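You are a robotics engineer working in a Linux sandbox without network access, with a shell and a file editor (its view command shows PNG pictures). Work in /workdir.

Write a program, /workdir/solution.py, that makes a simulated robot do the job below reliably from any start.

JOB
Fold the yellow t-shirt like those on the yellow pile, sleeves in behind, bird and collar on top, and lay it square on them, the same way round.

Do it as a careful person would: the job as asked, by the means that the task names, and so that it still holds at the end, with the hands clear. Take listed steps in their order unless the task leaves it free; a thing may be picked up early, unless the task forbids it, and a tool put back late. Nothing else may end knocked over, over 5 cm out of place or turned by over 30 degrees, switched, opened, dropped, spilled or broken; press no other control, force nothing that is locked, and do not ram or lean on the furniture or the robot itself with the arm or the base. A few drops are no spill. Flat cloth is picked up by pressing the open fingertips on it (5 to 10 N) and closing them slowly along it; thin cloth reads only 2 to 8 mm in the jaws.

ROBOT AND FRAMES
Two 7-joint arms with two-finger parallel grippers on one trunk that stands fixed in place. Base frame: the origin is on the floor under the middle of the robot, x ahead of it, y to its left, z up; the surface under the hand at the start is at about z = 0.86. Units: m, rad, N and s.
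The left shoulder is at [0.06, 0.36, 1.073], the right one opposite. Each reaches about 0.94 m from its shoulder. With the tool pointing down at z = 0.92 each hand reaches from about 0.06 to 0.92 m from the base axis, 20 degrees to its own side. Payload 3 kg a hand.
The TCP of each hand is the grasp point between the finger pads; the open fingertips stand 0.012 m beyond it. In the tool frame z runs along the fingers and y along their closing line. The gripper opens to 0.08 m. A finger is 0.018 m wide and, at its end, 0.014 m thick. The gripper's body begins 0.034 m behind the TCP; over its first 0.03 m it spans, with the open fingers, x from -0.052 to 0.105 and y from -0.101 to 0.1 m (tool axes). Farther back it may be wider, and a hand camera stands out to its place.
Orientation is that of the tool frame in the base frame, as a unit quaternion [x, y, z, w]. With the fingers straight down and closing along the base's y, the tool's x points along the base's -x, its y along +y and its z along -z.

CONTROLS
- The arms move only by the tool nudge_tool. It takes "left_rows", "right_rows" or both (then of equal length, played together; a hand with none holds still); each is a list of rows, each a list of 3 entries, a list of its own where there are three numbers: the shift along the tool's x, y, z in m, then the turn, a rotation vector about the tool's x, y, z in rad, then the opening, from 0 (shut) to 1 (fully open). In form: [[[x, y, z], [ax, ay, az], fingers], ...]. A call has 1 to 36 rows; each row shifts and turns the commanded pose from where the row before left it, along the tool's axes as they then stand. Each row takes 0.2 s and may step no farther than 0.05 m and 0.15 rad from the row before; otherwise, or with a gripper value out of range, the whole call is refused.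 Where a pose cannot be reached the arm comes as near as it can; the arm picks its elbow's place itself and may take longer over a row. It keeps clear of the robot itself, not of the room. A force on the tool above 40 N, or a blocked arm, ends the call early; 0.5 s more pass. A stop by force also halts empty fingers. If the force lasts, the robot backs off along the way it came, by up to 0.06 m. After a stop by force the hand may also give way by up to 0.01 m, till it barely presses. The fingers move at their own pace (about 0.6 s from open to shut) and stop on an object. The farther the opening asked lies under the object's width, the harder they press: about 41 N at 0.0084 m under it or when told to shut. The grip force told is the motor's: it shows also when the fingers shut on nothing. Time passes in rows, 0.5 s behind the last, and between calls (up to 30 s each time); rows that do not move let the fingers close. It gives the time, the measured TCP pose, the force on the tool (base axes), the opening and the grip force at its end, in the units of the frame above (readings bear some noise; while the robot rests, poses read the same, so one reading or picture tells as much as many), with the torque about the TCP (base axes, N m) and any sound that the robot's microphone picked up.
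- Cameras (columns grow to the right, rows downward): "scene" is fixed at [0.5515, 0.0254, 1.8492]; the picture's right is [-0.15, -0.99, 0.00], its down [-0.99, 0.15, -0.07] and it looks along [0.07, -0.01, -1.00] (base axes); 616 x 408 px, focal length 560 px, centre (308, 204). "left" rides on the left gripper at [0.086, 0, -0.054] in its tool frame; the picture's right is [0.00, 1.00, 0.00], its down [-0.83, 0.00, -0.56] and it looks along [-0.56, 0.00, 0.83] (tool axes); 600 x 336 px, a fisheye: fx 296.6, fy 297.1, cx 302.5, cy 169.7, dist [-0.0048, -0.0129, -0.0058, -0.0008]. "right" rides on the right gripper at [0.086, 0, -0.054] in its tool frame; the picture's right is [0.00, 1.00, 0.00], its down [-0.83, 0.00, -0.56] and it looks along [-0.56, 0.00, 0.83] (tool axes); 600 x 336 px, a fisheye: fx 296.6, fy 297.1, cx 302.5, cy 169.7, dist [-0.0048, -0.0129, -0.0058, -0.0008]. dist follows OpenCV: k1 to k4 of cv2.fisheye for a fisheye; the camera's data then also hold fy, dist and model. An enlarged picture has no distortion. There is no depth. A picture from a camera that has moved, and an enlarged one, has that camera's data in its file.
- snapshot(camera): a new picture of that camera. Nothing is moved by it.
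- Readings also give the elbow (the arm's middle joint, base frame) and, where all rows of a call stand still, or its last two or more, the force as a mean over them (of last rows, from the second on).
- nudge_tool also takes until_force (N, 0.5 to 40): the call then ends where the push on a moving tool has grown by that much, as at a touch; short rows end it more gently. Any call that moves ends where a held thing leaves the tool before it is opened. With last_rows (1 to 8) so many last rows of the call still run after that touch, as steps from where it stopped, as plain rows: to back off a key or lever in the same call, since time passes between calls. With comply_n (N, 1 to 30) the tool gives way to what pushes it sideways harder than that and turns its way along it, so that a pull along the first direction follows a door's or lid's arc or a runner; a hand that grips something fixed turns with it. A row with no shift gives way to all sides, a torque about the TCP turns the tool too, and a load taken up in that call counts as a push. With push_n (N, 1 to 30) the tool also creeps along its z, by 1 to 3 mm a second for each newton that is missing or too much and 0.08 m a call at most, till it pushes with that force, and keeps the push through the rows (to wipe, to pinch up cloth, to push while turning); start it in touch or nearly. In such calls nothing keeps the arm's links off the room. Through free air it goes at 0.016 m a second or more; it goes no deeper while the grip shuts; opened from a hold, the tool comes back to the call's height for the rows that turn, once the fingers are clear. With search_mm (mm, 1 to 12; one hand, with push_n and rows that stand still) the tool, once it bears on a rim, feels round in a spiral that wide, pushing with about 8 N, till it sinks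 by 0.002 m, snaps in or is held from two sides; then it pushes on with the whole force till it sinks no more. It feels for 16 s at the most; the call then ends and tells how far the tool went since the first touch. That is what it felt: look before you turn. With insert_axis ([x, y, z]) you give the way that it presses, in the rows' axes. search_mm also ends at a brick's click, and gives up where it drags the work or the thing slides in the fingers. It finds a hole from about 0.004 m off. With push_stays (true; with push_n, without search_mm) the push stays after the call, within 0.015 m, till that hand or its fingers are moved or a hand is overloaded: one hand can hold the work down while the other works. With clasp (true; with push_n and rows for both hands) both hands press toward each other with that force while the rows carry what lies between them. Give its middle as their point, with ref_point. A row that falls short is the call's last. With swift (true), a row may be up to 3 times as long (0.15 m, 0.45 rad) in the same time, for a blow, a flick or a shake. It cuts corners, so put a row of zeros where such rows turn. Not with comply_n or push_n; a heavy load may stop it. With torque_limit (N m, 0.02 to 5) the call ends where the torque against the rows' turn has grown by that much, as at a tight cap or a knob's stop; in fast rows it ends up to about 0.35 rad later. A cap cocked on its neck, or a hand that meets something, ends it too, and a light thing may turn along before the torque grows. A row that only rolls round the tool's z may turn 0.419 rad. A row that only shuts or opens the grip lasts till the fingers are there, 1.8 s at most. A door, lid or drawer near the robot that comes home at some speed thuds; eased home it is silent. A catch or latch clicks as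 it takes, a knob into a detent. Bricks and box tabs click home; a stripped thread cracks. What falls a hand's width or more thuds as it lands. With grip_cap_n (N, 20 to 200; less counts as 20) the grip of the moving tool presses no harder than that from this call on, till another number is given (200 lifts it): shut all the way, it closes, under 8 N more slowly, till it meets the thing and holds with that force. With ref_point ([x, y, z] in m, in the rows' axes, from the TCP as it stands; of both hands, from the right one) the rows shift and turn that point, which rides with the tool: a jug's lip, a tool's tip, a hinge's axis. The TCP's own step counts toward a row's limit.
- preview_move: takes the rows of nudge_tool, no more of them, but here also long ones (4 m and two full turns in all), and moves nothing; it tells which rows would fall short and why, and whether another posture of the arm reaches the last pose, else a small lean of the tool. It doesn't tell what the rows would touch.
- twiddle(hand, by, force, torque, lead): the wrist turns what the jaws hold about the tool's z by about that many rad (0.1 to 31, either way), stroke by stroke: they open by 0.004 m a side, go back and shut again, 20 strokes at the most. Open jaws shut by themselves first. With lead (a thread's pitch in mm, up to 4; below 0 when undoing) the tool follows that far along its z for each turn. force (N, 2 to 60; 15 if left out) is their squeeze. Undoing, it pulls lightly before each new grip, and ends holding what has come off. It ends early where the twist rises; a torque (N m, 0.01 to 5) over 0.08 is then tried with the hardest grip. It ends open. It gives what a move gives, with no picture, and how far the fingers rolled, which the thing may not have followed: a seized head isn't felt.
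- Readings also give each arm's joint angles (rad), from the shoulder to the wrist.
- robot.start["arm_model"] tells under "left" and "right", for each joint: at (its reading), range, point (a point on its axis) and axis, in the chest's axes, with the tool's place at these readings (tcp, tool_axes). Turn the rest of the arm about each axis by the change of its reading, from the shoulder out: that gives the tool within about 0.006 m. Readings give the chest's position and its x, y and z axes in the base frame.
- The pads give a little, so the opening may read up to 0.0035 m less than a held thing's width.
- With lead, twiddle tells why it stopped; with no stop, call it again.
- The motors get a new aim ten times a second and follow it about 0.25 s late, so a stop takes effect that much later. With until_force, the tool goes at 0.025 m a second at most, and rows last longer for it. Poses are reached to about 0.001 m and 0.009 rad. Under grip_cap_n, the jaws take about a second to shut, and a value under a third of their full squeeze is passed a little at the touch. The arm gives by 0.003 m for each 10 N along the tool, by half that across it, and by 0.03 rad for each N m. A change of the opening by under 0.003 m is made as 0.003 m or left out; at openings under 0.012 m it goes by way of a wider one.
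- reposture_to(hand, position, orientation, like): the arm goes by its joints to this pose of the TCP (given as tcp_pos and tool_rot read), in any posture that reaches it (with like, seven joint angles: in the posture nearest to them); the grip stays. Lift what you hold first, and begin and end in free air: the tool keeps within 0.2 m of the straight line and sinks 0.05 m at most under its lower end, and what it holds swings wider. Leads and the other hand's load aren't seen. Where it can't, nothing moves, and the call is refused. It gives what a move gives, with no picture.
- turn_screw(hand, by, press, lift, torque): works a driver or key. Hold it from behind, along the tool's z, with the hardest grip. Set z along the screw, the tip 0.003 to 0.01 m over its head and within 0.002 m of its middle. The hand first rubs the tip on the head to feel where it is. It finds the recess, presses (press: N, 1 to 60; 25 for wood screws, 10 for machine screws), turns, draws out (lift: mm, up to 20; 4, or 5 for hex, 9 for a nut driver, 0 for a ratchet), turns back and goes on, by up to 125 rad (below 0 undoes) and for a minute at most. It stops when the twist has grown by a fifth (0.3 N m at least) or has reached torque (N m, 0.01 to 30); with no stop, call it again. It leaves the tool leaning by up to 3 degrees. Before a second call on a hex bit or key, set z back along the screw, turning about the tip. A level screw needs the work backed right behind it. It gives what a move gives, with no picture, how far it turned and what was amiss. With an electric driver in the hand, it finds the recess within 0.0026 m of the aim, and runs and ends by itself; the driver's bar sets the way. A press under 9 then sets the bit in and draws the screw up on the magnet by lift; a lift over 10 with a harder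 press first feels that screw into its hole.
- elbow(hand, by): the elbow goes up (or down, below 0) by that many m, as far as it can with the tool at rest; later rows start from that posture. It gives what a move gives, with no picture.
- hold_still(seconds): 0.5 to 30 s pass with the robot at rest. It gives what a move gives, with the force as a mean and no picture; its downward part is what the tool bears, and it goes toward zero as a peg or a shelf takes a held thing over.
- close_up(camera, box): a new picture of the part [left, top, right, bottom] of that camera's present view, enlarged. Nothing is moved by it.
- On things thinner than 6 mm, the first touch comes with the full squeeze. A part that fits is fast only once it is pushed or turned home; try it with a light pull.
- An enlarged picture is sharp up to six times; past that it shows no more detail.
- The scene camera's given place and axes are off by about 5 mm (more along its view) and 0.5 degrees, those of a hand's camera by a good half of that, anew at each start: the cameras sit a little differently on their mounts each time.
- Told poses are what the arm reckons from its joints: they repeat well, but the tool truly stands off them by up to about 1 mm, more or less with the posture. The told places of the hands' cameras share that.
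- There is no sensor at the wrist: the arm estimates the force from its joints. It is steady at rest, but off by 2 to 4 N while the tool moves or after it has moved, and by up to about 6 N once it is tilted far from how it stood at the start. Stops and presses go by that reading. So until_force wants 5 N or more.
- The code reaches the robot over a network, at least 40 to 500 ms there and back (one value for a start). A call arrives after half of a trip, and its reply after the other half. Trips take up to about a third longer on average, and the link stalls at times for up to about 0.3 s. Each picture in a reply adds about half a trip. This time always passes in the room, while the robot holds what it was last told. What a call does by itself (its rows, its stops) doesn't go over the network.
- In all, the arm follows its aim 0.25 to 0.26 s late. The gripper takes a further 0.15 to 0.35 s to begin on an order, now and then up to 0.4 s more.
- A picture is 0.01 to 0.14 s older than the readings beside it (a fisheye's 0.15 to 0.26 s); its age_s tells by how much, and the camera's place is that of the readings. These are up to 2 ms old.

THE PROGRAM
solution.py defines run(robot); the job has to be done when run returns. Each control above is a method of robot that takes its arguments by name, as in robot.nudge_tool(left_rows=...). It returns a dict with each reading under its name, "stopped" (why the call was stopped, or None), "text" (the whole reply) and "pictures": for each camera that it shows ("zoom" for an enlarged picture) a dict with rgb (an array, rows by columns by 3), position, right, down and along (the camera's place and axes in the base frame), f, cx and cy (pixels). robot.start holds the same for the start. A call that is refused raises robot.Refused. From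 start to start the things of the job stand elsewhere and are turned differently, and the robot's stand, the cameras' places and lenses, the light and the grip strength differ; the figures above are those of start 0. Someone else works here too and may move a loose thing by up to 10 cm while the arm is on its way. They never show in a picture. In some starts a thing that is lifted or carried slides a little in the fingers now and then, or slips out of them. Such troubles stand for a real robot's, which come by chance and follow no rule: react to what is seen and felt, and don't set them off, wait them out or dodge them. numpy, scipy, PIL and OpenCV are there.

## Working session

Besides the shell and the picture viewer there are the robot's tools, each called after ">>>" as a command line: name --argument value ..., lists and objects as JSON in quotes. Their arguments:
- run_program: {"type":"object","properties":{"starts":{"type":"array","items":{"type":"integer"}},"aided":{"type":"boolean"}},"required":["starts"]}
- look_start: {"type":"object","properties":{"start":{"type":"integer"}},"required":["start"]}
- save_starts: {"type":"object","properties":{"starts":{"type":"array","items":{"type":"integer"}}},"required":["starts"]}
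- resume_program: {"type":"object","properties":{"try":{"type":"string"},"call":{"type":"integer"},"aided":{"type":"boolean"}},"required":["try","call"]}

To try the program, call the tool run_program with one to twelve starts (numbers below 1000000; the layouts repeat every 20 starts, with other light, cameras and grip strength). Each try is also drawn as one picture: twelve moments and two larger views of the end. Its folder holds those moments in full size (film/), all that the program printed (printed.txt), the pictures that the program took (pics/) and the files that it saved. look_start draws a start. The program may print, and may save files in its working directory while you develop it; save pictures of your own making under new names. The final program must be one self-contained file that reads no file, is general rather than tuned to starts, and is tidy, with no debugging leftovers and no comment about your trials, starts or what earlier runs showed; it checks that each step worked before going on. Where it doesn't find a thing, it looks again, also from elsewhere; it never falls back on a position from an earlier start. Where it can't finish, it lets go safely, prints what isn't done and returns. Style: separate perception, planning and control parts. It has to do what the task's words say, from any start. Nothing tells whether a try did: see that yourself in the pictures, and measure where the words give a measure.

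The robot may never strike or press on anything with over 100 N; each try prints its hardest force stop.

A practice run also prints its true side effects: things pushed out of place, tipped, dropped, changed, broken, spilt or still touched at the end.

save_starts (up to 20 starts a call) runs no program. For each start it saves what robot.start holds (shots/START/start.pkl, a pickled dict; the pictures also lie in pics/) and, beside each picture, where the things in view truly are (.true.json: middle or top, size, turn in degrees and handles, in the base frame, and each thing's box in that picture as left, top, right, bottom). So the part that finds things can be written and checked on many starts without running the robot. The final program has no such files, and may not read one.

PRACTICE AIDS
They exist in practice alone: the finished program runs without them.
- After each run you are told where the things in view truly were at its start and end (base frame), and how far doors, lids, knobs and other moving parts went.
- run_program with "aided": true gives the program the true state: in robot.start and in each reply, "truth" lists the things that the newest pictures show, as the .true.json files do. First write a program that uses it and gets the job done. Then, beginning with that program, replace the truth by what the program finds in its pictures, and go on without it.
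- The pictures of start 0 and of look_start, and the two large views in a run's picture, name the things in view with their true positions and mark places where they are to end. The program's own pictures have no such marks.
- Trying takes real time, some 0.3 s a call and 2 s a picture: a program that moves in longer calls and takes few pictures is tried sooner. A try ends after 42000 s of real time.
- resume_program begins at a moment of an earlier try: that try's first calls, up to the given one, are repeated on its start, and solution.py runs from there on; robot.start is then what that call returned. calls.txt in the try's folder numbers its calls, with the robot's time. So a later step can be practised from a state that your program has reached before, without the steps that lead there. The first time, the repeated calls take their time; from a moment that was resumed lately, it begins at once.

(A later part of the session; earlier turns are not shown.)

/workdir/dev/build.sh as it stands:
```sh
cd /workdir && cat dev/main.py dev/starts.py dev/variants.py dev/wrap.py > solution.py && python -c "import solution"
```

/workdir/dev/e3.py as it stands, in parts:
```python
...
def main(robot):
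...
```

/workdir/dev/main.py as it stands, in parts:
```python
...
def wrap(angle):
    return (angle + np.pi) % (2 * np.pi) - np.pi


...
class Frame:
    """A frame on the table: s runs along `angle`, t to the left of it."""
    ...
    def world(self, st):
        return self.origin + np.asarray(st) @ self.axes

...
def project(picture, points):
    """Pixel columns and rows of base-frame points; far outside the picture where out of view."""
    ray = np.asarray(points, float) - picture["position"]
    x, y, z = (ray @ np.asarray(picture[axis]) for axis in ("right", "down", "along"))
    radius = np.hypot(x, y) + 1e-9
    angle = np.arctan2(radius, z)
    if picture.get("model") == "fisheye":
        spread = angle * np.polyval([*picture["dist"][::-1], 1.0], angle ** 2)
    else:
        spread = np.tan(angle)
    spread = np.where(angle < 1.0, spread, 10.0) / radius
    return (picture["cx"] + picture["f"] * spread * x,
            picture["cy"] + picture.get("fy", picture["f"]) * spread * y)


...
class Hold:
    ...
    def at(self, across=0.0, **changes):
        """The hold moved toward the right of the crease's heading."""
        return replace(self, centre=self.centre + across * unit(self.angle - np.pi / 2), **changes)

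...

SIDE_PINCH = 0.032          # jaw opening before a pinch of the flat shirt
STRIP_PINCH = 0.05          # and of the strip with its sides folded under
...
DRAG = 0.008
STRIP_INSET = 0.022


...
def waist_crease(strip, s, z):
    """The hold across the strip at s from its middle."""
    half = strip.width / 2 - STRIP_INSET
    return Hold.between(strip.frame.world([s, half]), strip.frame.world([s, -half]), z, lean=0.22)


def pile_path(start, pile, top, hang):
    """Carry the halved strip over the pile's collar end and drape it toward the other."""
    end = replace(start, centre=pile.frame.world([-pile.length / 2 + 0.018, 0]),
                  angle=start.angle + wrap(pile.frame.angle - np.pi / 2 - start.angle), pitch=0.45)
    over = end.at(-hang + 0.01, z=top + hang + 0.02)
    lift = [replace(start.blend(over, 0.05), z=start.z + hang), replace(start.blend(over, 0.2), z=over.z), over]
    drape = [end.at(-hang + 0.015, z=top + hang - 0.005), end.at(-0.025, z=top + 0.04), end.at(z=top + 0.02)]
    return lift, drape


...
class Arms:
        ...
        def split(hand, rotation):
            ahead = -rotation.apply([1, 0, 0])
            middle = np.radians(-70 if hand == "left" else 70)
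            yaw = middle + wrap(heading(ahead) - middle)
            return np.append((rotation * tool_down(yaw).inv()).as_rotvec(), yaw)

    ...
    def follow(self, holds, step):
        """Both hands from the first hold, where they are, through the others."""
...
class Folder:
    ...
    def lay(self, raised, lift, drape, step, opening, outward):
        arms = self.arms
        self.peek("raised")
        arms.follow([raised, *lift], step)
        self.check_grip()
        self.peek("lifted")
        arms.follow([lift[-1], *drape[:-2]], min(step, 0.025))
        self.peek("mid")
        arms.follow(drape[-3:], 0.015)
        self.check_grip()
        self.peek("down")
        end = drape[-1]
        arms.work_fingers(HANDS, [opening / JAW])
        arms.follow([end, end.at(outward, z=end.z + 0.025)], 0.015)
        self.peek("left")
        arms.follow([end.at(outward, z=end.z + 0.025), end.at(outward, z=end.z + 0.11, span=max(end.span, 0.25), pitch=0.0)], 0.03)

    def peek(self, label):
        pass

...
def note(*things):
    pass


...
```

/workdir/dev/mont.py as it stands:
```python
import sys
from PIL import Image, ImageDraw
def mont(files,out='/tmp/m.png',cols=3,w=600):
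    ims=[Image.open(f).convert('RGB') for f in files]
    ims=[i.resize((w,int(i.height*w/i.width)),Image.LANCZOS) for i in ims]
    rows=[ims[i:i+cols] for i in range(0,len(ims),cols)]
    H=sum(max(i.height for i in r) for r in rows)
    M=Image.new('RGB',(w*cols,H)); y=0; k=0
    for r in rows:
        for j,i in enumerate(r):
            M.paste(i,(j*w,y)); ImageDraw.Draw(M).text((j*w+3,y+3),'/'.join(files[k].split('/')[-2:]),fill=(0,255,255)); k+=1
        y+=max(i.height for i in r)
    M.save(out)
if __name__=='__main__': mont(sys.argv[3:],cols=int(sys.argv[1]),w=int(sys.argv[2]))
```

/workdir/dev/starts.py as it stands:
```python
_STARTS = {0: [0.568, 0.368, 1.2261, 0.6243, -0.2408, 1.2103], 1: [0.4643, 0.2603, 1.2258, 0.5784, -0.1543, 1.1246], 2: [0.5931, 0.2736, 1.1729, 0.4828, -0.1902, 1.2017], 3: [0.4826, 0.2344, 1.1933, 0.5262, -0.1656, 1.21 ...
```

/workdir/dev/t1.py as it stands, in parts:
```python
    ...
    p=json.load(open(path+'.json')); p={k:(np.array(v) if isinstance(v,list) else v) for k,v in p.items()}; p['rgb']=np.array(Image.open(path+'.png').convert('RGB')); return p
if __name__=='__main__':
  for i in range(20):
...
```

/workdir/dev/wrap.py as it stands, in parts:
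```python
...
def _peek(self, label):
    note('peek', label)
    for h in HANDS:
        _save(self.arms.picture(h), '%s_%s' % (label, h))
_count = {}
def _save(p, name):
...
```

```bash
cd /workdir && cat > dev/summ.py <<'E'
import sys,re,glob,ast,numpy as np
run=sys.argv[1]
for d in sorted(glob.glob(f'runs/{run}_start*'),key=lambda d:int(d.split('start')[1])):
    L=open(d+'/log.txt').read().split('\n')
    out=[d.split('_')[1]]
    last=None; w=[]
    for i,l in enumerate(L):
        if 'TRUTH' in l: last=ast.literal_eval(l.strip()[6:])
        m=re.search(r'Fz\S+ w(\S+) r .* w(\S+)',l)
        if m: lw=m.groups()
        if l.startswith('## peek raised'): w.append('%.1f/%.1f'%(float(lw[0])*1e3,float(lw[1])*1e3))
        if l.startswith('## fold 1'): out.append('f1 '+l[l.rfind('['):]+' top%.3f'%last['top_z'])
        if l.startswith('## strip'):
            o=np.array(last['own_corners'])
            out.append('strip '+' '.join(re.findall(r'(?:length|width)=([\d.]+)',l))+' hemgap %.3f top%.3f'%(np.linalg.norm(o[0,:2]-o[1,:2]),last['top_z']))
        if l.startswith('## end'):
            c=np.array(last['corners'])[:,:2]; o=np.array(last['own_corners'])
            out.append('end '+' '.join(re.findall(r'(?:length|width)=([\d.]+)',l))+' sides '+str(np.round(np.linalg.norm(c-np.roll(c,1,0),axis=1),3))+' hemgap %.3f top%.3f'%(np.linalg.norm(o[0,:2]-o[1,:2]),last['top_z']))
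    print(' | '.join(out),w)
E
python dev/summ.py 007; ls runs/007_start0 | tr '\n' ' '; python dev/mont.py 4 450 $(for s in 0 1 3 4 5 7 8 10 12 17; do ls runs/007_start$s/pics/*_left.png | tail -2 | head -1; done)
```

```text
start0 | f1 [-0.051  0.079] top0.882 | strip 0.342 0.152 hemgap 0.086 top0.883 | end 0.182 0.165 sides [0.156 0.15  0.165 0.153] hemgap 0.159 top0.941 ['3.3/3.3', '3.3/3.0', '8.3/6.3']
start1 | f1 [-0.028  0.072] top0.877 | strip 0.337 0.139 hemgap 0.057 top0.885 | end 0.176 0.156 sides [0.14  0.142 0.162 0.159] hemgap 0.080 top0.949 ['3.2/5.0', '3.2/2.9', '6.1/6.5']
start2 | f1 [-0.     0.074] top0.888 ['2.9/4.0']
start3 | f1 [-0.039  0.073] top0.880 | strip 0.339 0.145 hemgap 0.085 top0.885 | end 0.165 0.166 sides [0.136 0.15  0.169 0.147] hemgap 0.135 top0.948 ['3.4/3.5', '3.0/3.2', '8.3/6.2']
start4 | f1 [-0.014  0.075] top0.880 | strip 0.344 0.146 hemgap 0.052 top0.883 | end 0.175 0.172 sides [0.136 0.153 0.186 0.149] hemgap 0.135 top0.947 ['3.3/4.3', '4.3/4.2', '6.3/8.3']
start5 | f1 [-0.012  0.076] top0.887 | strip 0.350 0.156 hemgap 0.098 top0.885 | end 0.174 0.167 sides [0.155 0.15  0.15  0.164] hemgap 0.071 top0.945 ['3.7/3.5', '3.3/3.5', '8.4/6.2']
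start6 []
start7 | f1 [-0.012  0.075] top0.880 | strip 0.343 0.151 hemgap 0.070 top0.883 | end 0.194 0.182 sides [0.141 0.155 0.161 0.209] hemgap 0.144 top0.941 ['3.3/3.3', '3.3/3.3', '2.3/7.3']
start8 | f1 [-0.061  0.082] top0.878 | strip 0.340 0.151 hemgap 0.098 top0.883 | end 0.176 0.171 sides [0.148 0.158 0.15  0.168] hemgap 0.113 top0.944 ['3.9/5.5', '3.5/3.5', '5.9/6.2']
start10 | f1 [-0.038  0.075] top0.879 | strip 0.344 0.148 hemgap 0.079 top0.884 | end 0.182 0.164 sides [0.155 0.152 0.157 0.17 ] hemgap 0.102 top0.941 ['3.7/3.7', '3.3/3.3', '6.7/6.7']
start12 | f1 [-0.024  0.078] top0.878 | strip 0.340 0.155 hemgap 0.084 top0.882 | end 0.174 0.177 sides [0.15  0.157 0.132 0.177] hemgap 0.100 top0.945 ['3.1/3.1', '3.1/3.2', '6.4/5.5']
start17 | f1 [-0.006  0.073] top0.880 | strip 0.338 0.146 hemgap 0.071 top0.884 | end 0.188 0.165 sides [0.151 0.141 0.159 0.166] hemgap 0.121 top0.946 ['2.9/2.9', '3.5/3.2', '6.1/4.5']
calls.txt film film.png log.txt p1_down_left.jpg p1_down_right.jpg p1_left_left.jpg p1_left_right.jpg p1_lifted_left.jpg p1_lifted_right.jpg p1_mid_left.jpg p1_mid_right.jpg p1_raised_left.jpg p1_raised_right.jpg p1_side_left.jpg p1_side_right.jpg p2_down_left.jpg p2_down_right.jpg p2_left_left.jpg p2_left_right.jpg p2_lifted_left.jpg p2_lifted_right.jpg p2_mid_left.jpg p2_mid_right.jpg p2_raised_left.jpg p2_raised_right.jpg p3_down_left.jpg p3_down_right.jpg p3_left_left.jpg p3_left_right.jpg p3_lifted_left.jpg p3_lifted_right.jpg p3_mid_left.jpg p3_mid_right.jpg p3_raised_left.jpg p3_raised_right.jpg pics printed.txt solution.py 
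```

View /tmp/m.png

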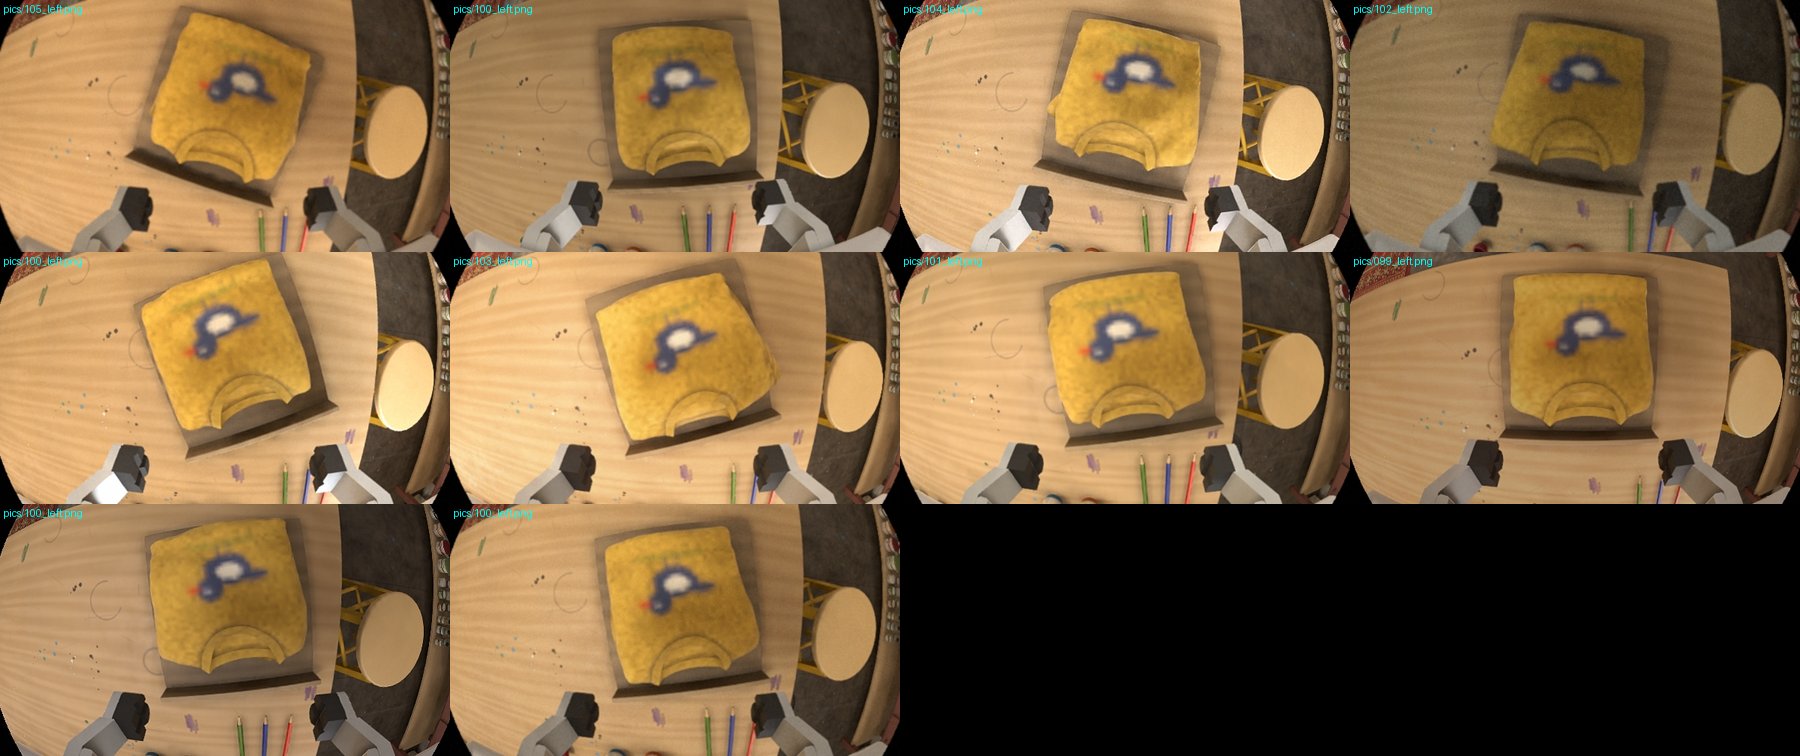

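```bash
cd /workdir && cat > dev/crop.py <<'E'
import sys,cv2,numpy as np
cols=int(sys.argv[1]); x0,y0,x1,y1=map(int,sys.argv[2].split(',')); sc=float(sys.argv[3]); ims=[]
for f in sys.argv[4:]:
    im=cv2.imread(f)
    im=np.zeros((y1-y0,x1-x0,3),np.uint8) if im is None else im[y0:y1,x0:x1]
    im=cv2.resize(im,None,fx=sc,fy=sc,interpolation=cv2.INTER_AREA if sc<1 else cv2.INTER_CUBIC)
    cv2.putText(im,f.replace('runs/','').replace('start','s')[4:-4],(2,12),0,0.4,(255,255,0),1); ims.append(im)
while len(ims)%cols: ims.append(np.zeros_like(ims[0]))
cv2.imwrite('/tmp/m.png',np.vstack([np.hstack(ims[i:i+cols]) for i in range(0,len(ims),cols)]))
E
python dev/mont.py 2 600 runs/007_start{0,10}/p1_side_{left,right}.jpg
```

```text
(no output)
```

View /tmp/m.png

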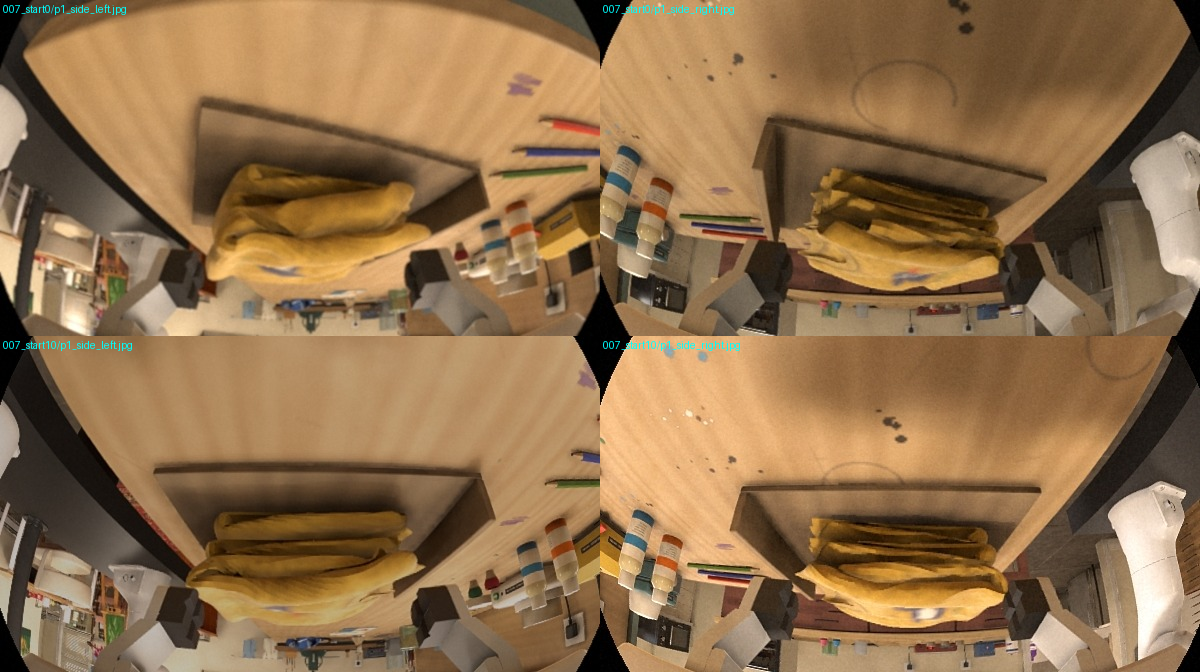

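```bash
cd /workdir && python dev/crop.py 5 120,0,480,336 1.0 runs/007_start0/p3_{raised,lifted,mid,down,left}_left.jpg runs/007_start10/p3_{raised,lifted,mid,down,left}_left.jpg runs/007_start1/p3_{raised,lifted,mid,down,left}_left.jpg
```

```text
(no output)
```

View /tmp/m.png

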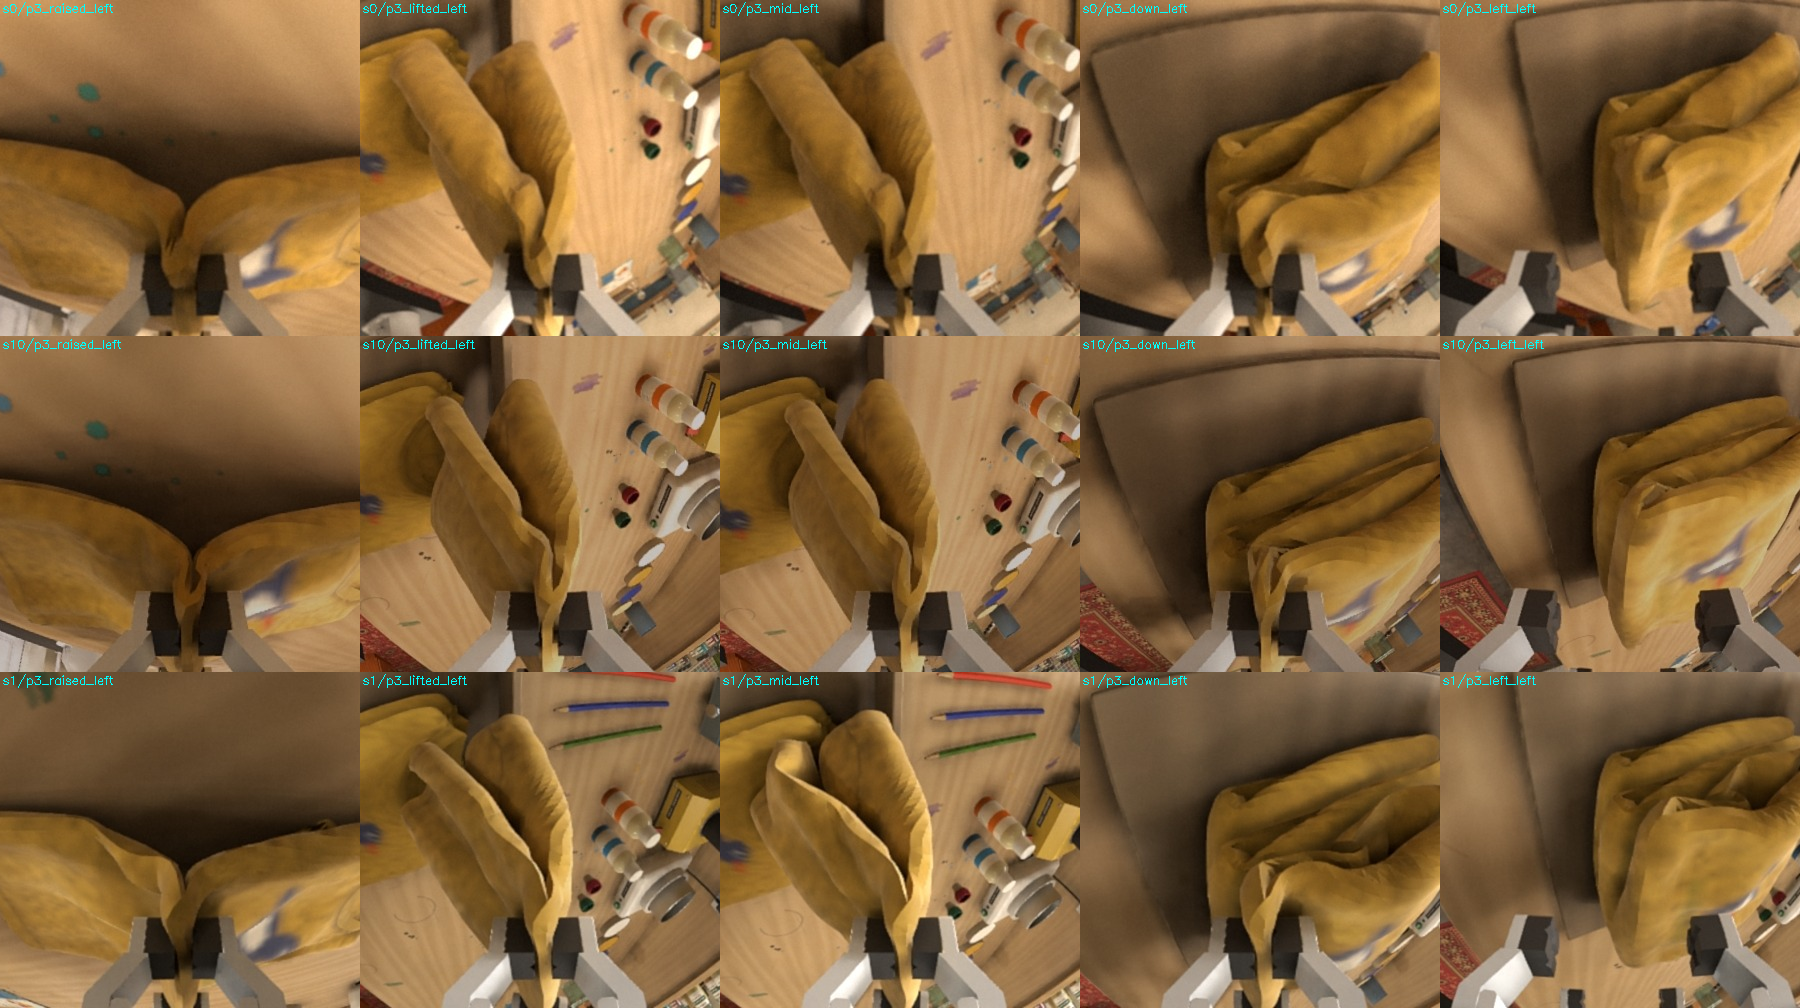

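```bash
cd /workdir && python dev/crop.py 5 120,60,480,336 1.0 runs/007_start0/p{1,2}_{raised,lifted,mid,down,left}_left.jpg runs/007_start1/p{1,2}_{raised,lifted,mid,down,left}_right.jpg
```

```text
(no output)
```

View /tmp/m.png

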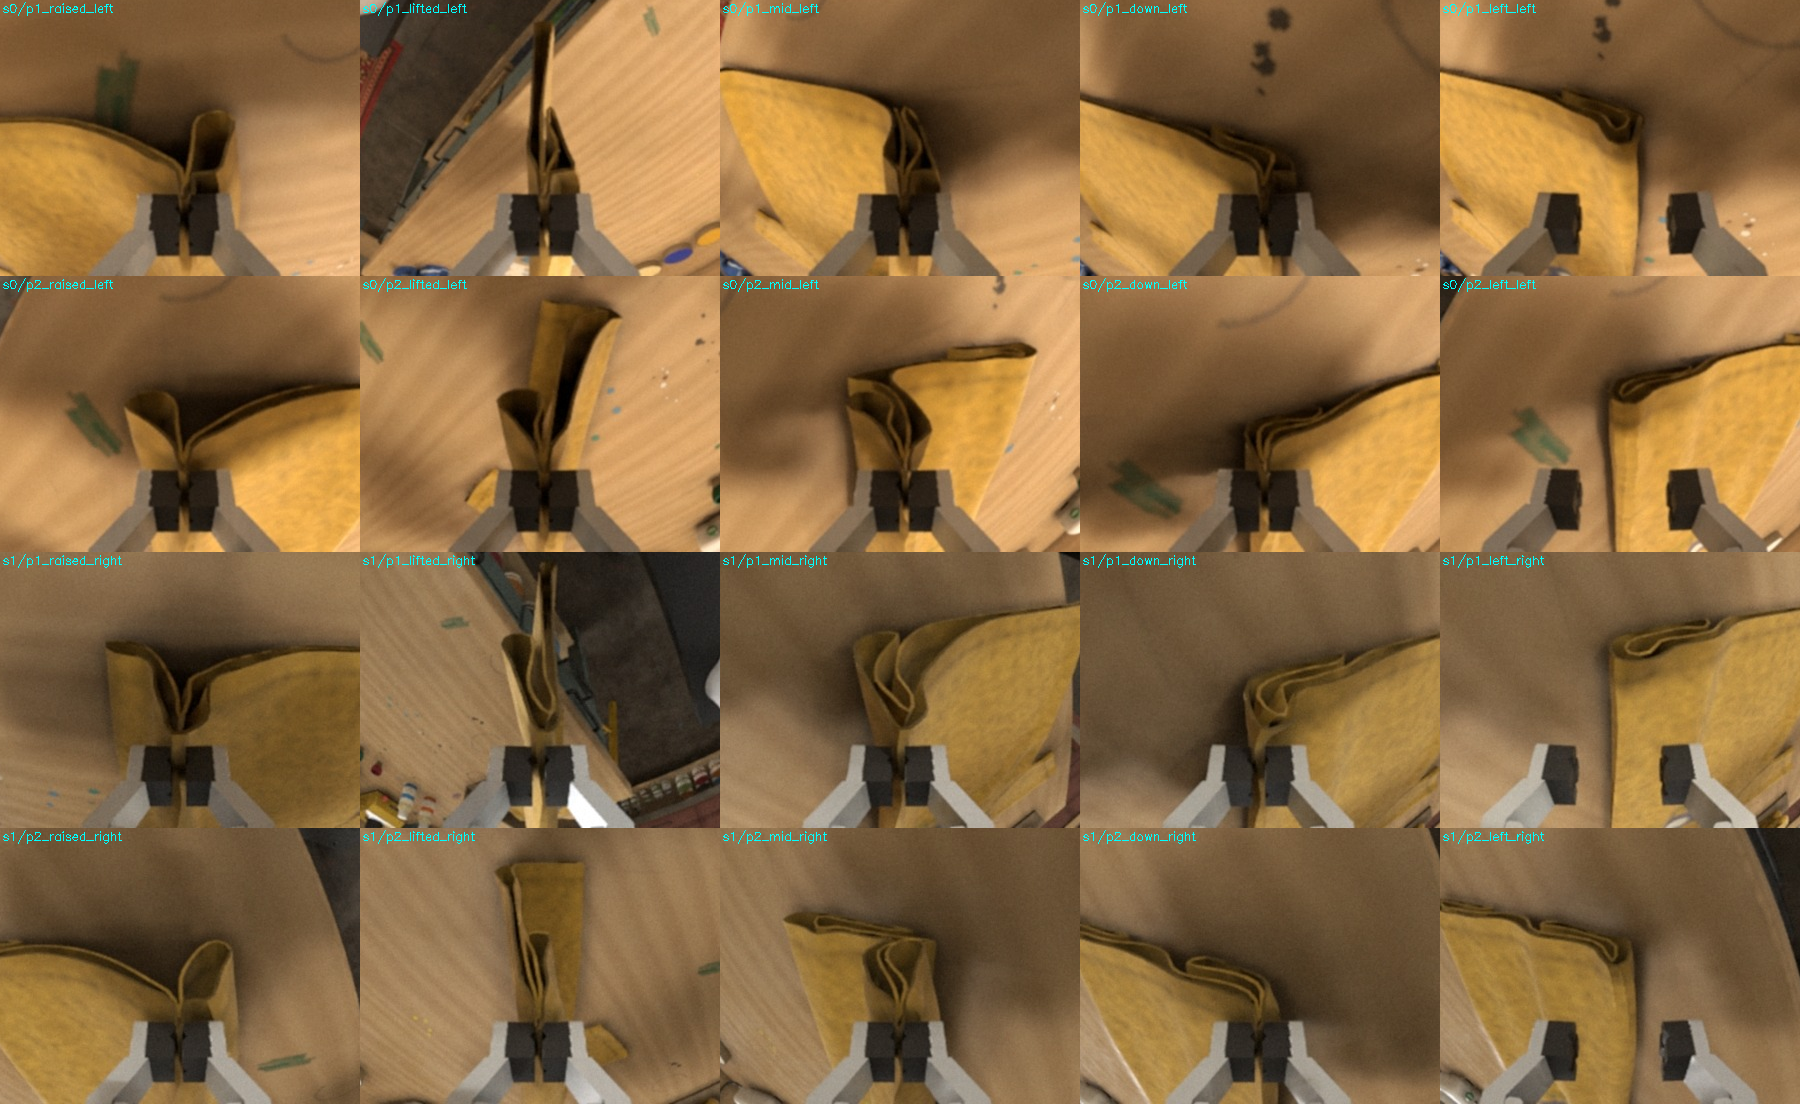

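```bash
cd /workdir && python dev/crop.py 5 120,0,480,300 0.9 runs/007_start0/p{1,2}_{raised,lifted,mid,down,left}_right.jpg runs/007_start1/p{1,2}_{raised,lifted,mid,down,left}_left.jpg; cp /tmp/m.png /tmp/a.png; cat > dev/strips.py <<'E'
import sys,glob,re; sys.path.insert(0,'dev')
import numpy as np, cv2, json
from PIL import Image
import main as M
def load(p):
    d=json.load(open(p+'.json')); d['rgb']=np.array(Image.open(p+'.png').convert('RGB'))
    for k in ('position','right','down','along'): d[k]=np.array(d[k])
    return d
def local_view(pic,z,frame,S,T,res=0.001):
    s,t=np.meshgrid(np.arange(S,-S,-res),np.arange(T,-T,-res),indexing='ij')
    xy=frame.world(np.stack([s,t],-1))
    u,v=M.project(pic,np.dstack([xy,np.full(s.shape,z)]))
    return cv2.remap(pic['rgb'],u.astype('f'),v.astype('f'),cv2.INTER_CUBIC)
if __name__=='__main__':
    ims=[]
    for d in sorted(glob.glob(f'runs/{sys.argv[1]}_start*'),key=lambda d:int(d.split('start')[1])):
        L=open(d+'/log.txt').read()
        m=re.search(r'## strip Slab\(frame=Frame\(origin=array\(\[(.*?),(.*?)\]\), angle=(.*?)\)',L)
        if not m: continue
        fr=M.Frame(np.array([float(m[1]),float(m[2])]),float(m[3]))
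        n=len(re.findall(r"snapshot \{'camera': 'right'\}",L[:m.start()]))
        f=sorted(glob.glob(d+'/pics/*_right.png'))[n][:-4]
        im=local_view(load(f),0.868,fr,0.2,0.1,0.001)[...,::-1].copy(); cv2.putText(im,d.split('_')[1],(2,12),0,0.4,(255,255,0),1); ims.append(im)
    cv2.imwrite('/tmp/m.png',np.hstack(ims))
E
python dev/strips.py 007
```

```text
(no output)
```

View /tmp/a.png

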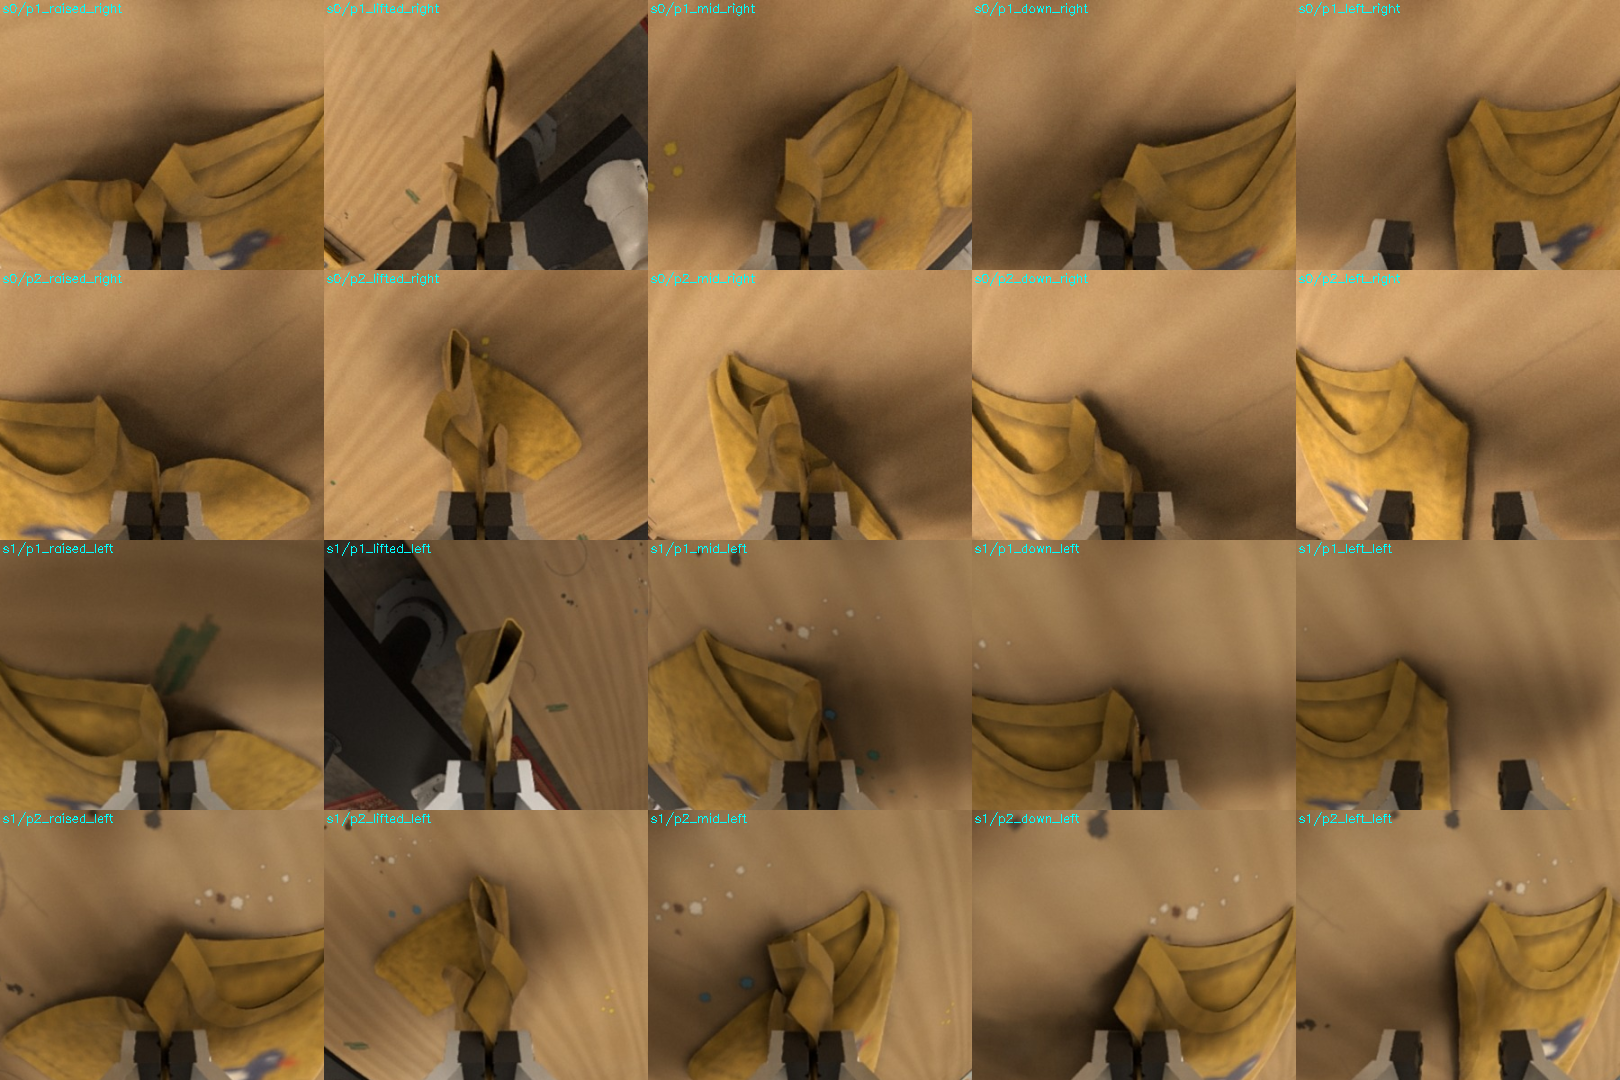

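View /tmp/m.png

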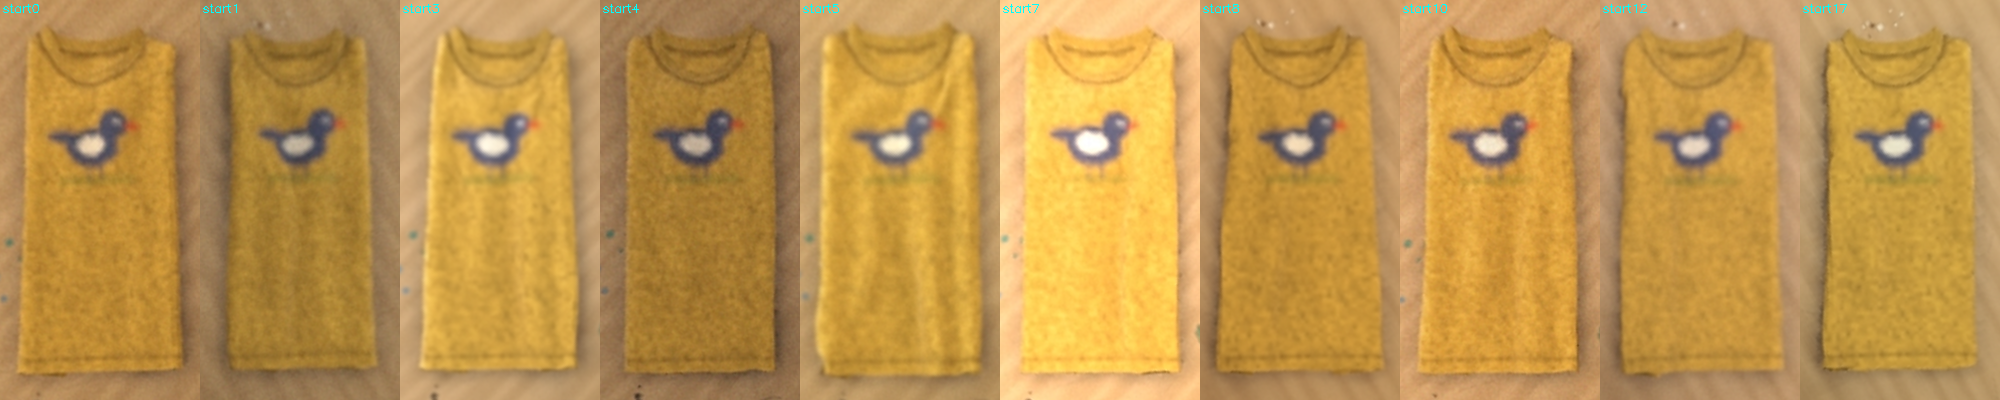

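```bash
cd /workdir && python - <<'E'
s=open('dev/main.py').read()
s=s.replace("STRIP_INSET = 0.022\n","STRIP_INSET = 0.015\nARC, MARGIN, STRIP_LEAN = 2.0, 0.02, 0.13\n").replace("SIDE_PINCH = 0.032 ","SIDE_PINCH = 0.035 ")
s=s.replace("z, lean=0.22)","z, lean=STRIP_LEAN)")
s=s.replace('''    over = end.at(-hang + 0.01, z=top + hang + 0.02)
''','''    over = end.at(-hang - MARGIN, z=top + hang + 0.025)
''')
s=s.replace('''    drape = [end.at(-hang + 0.015, z=top + hang - 0.005), end.at(-0.025, z=top + 0.04), end.at(z=top + 0.02)]
''','''    drape = [end.at(-(hang + MARGIN) * (1 - np.sin(angle) ** (2 / ARC)), z=top + 0.022 + (hang - 0.035) * abs(np.cos(angle)) ** (2 / ARC))
             for angle in np.linspace(0, np.pi / 2, 7)]
''')
s=s.replace('''        arms.follow([lift[-1], *drape[:-2]], min(step, 0.025))
        self.peek("mid")
        arms.follow(drape[-3:], 0.015)
''','''        half = max(1, len(drape) // 2)
        arms.follow([lift[-1], *drape[:half + 1]], 0.022)
        self.peek("mid")
        arms.follow(drape[half:], 0.018)
''')
open('dev/main.py','w').write(s)
w=open('dev/wrap.py').read()
w=w.replace('''    note('peek', label)
''','''    note('peek', label)
    _count['peek' + label] = _count.get('peek' + label, 0) + 1
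    if _count['peek' + label] < 3: return
''')
open('dev/wrap.py','w').write(w)
E
cat > dev/variants.py <<'E'
_VARIANTS = {0: dict(), 1: dict(), 3: dict(MARGIN=0.04), 8: dict(MARGIN=0.04), 4: dict(ARC=1.4), 12: dict(ARC=1.4), 5: dict(ARC=1.4, MARGIN=0.04), 17: dict(ARC=1.4, MARGIN=0.04),
 7: dict(STRIP_PINCH=0.062), 6: dict(STRIP_PINCH=0.062)}
E
sh dev/build.sh
```

```text
(no output)
```

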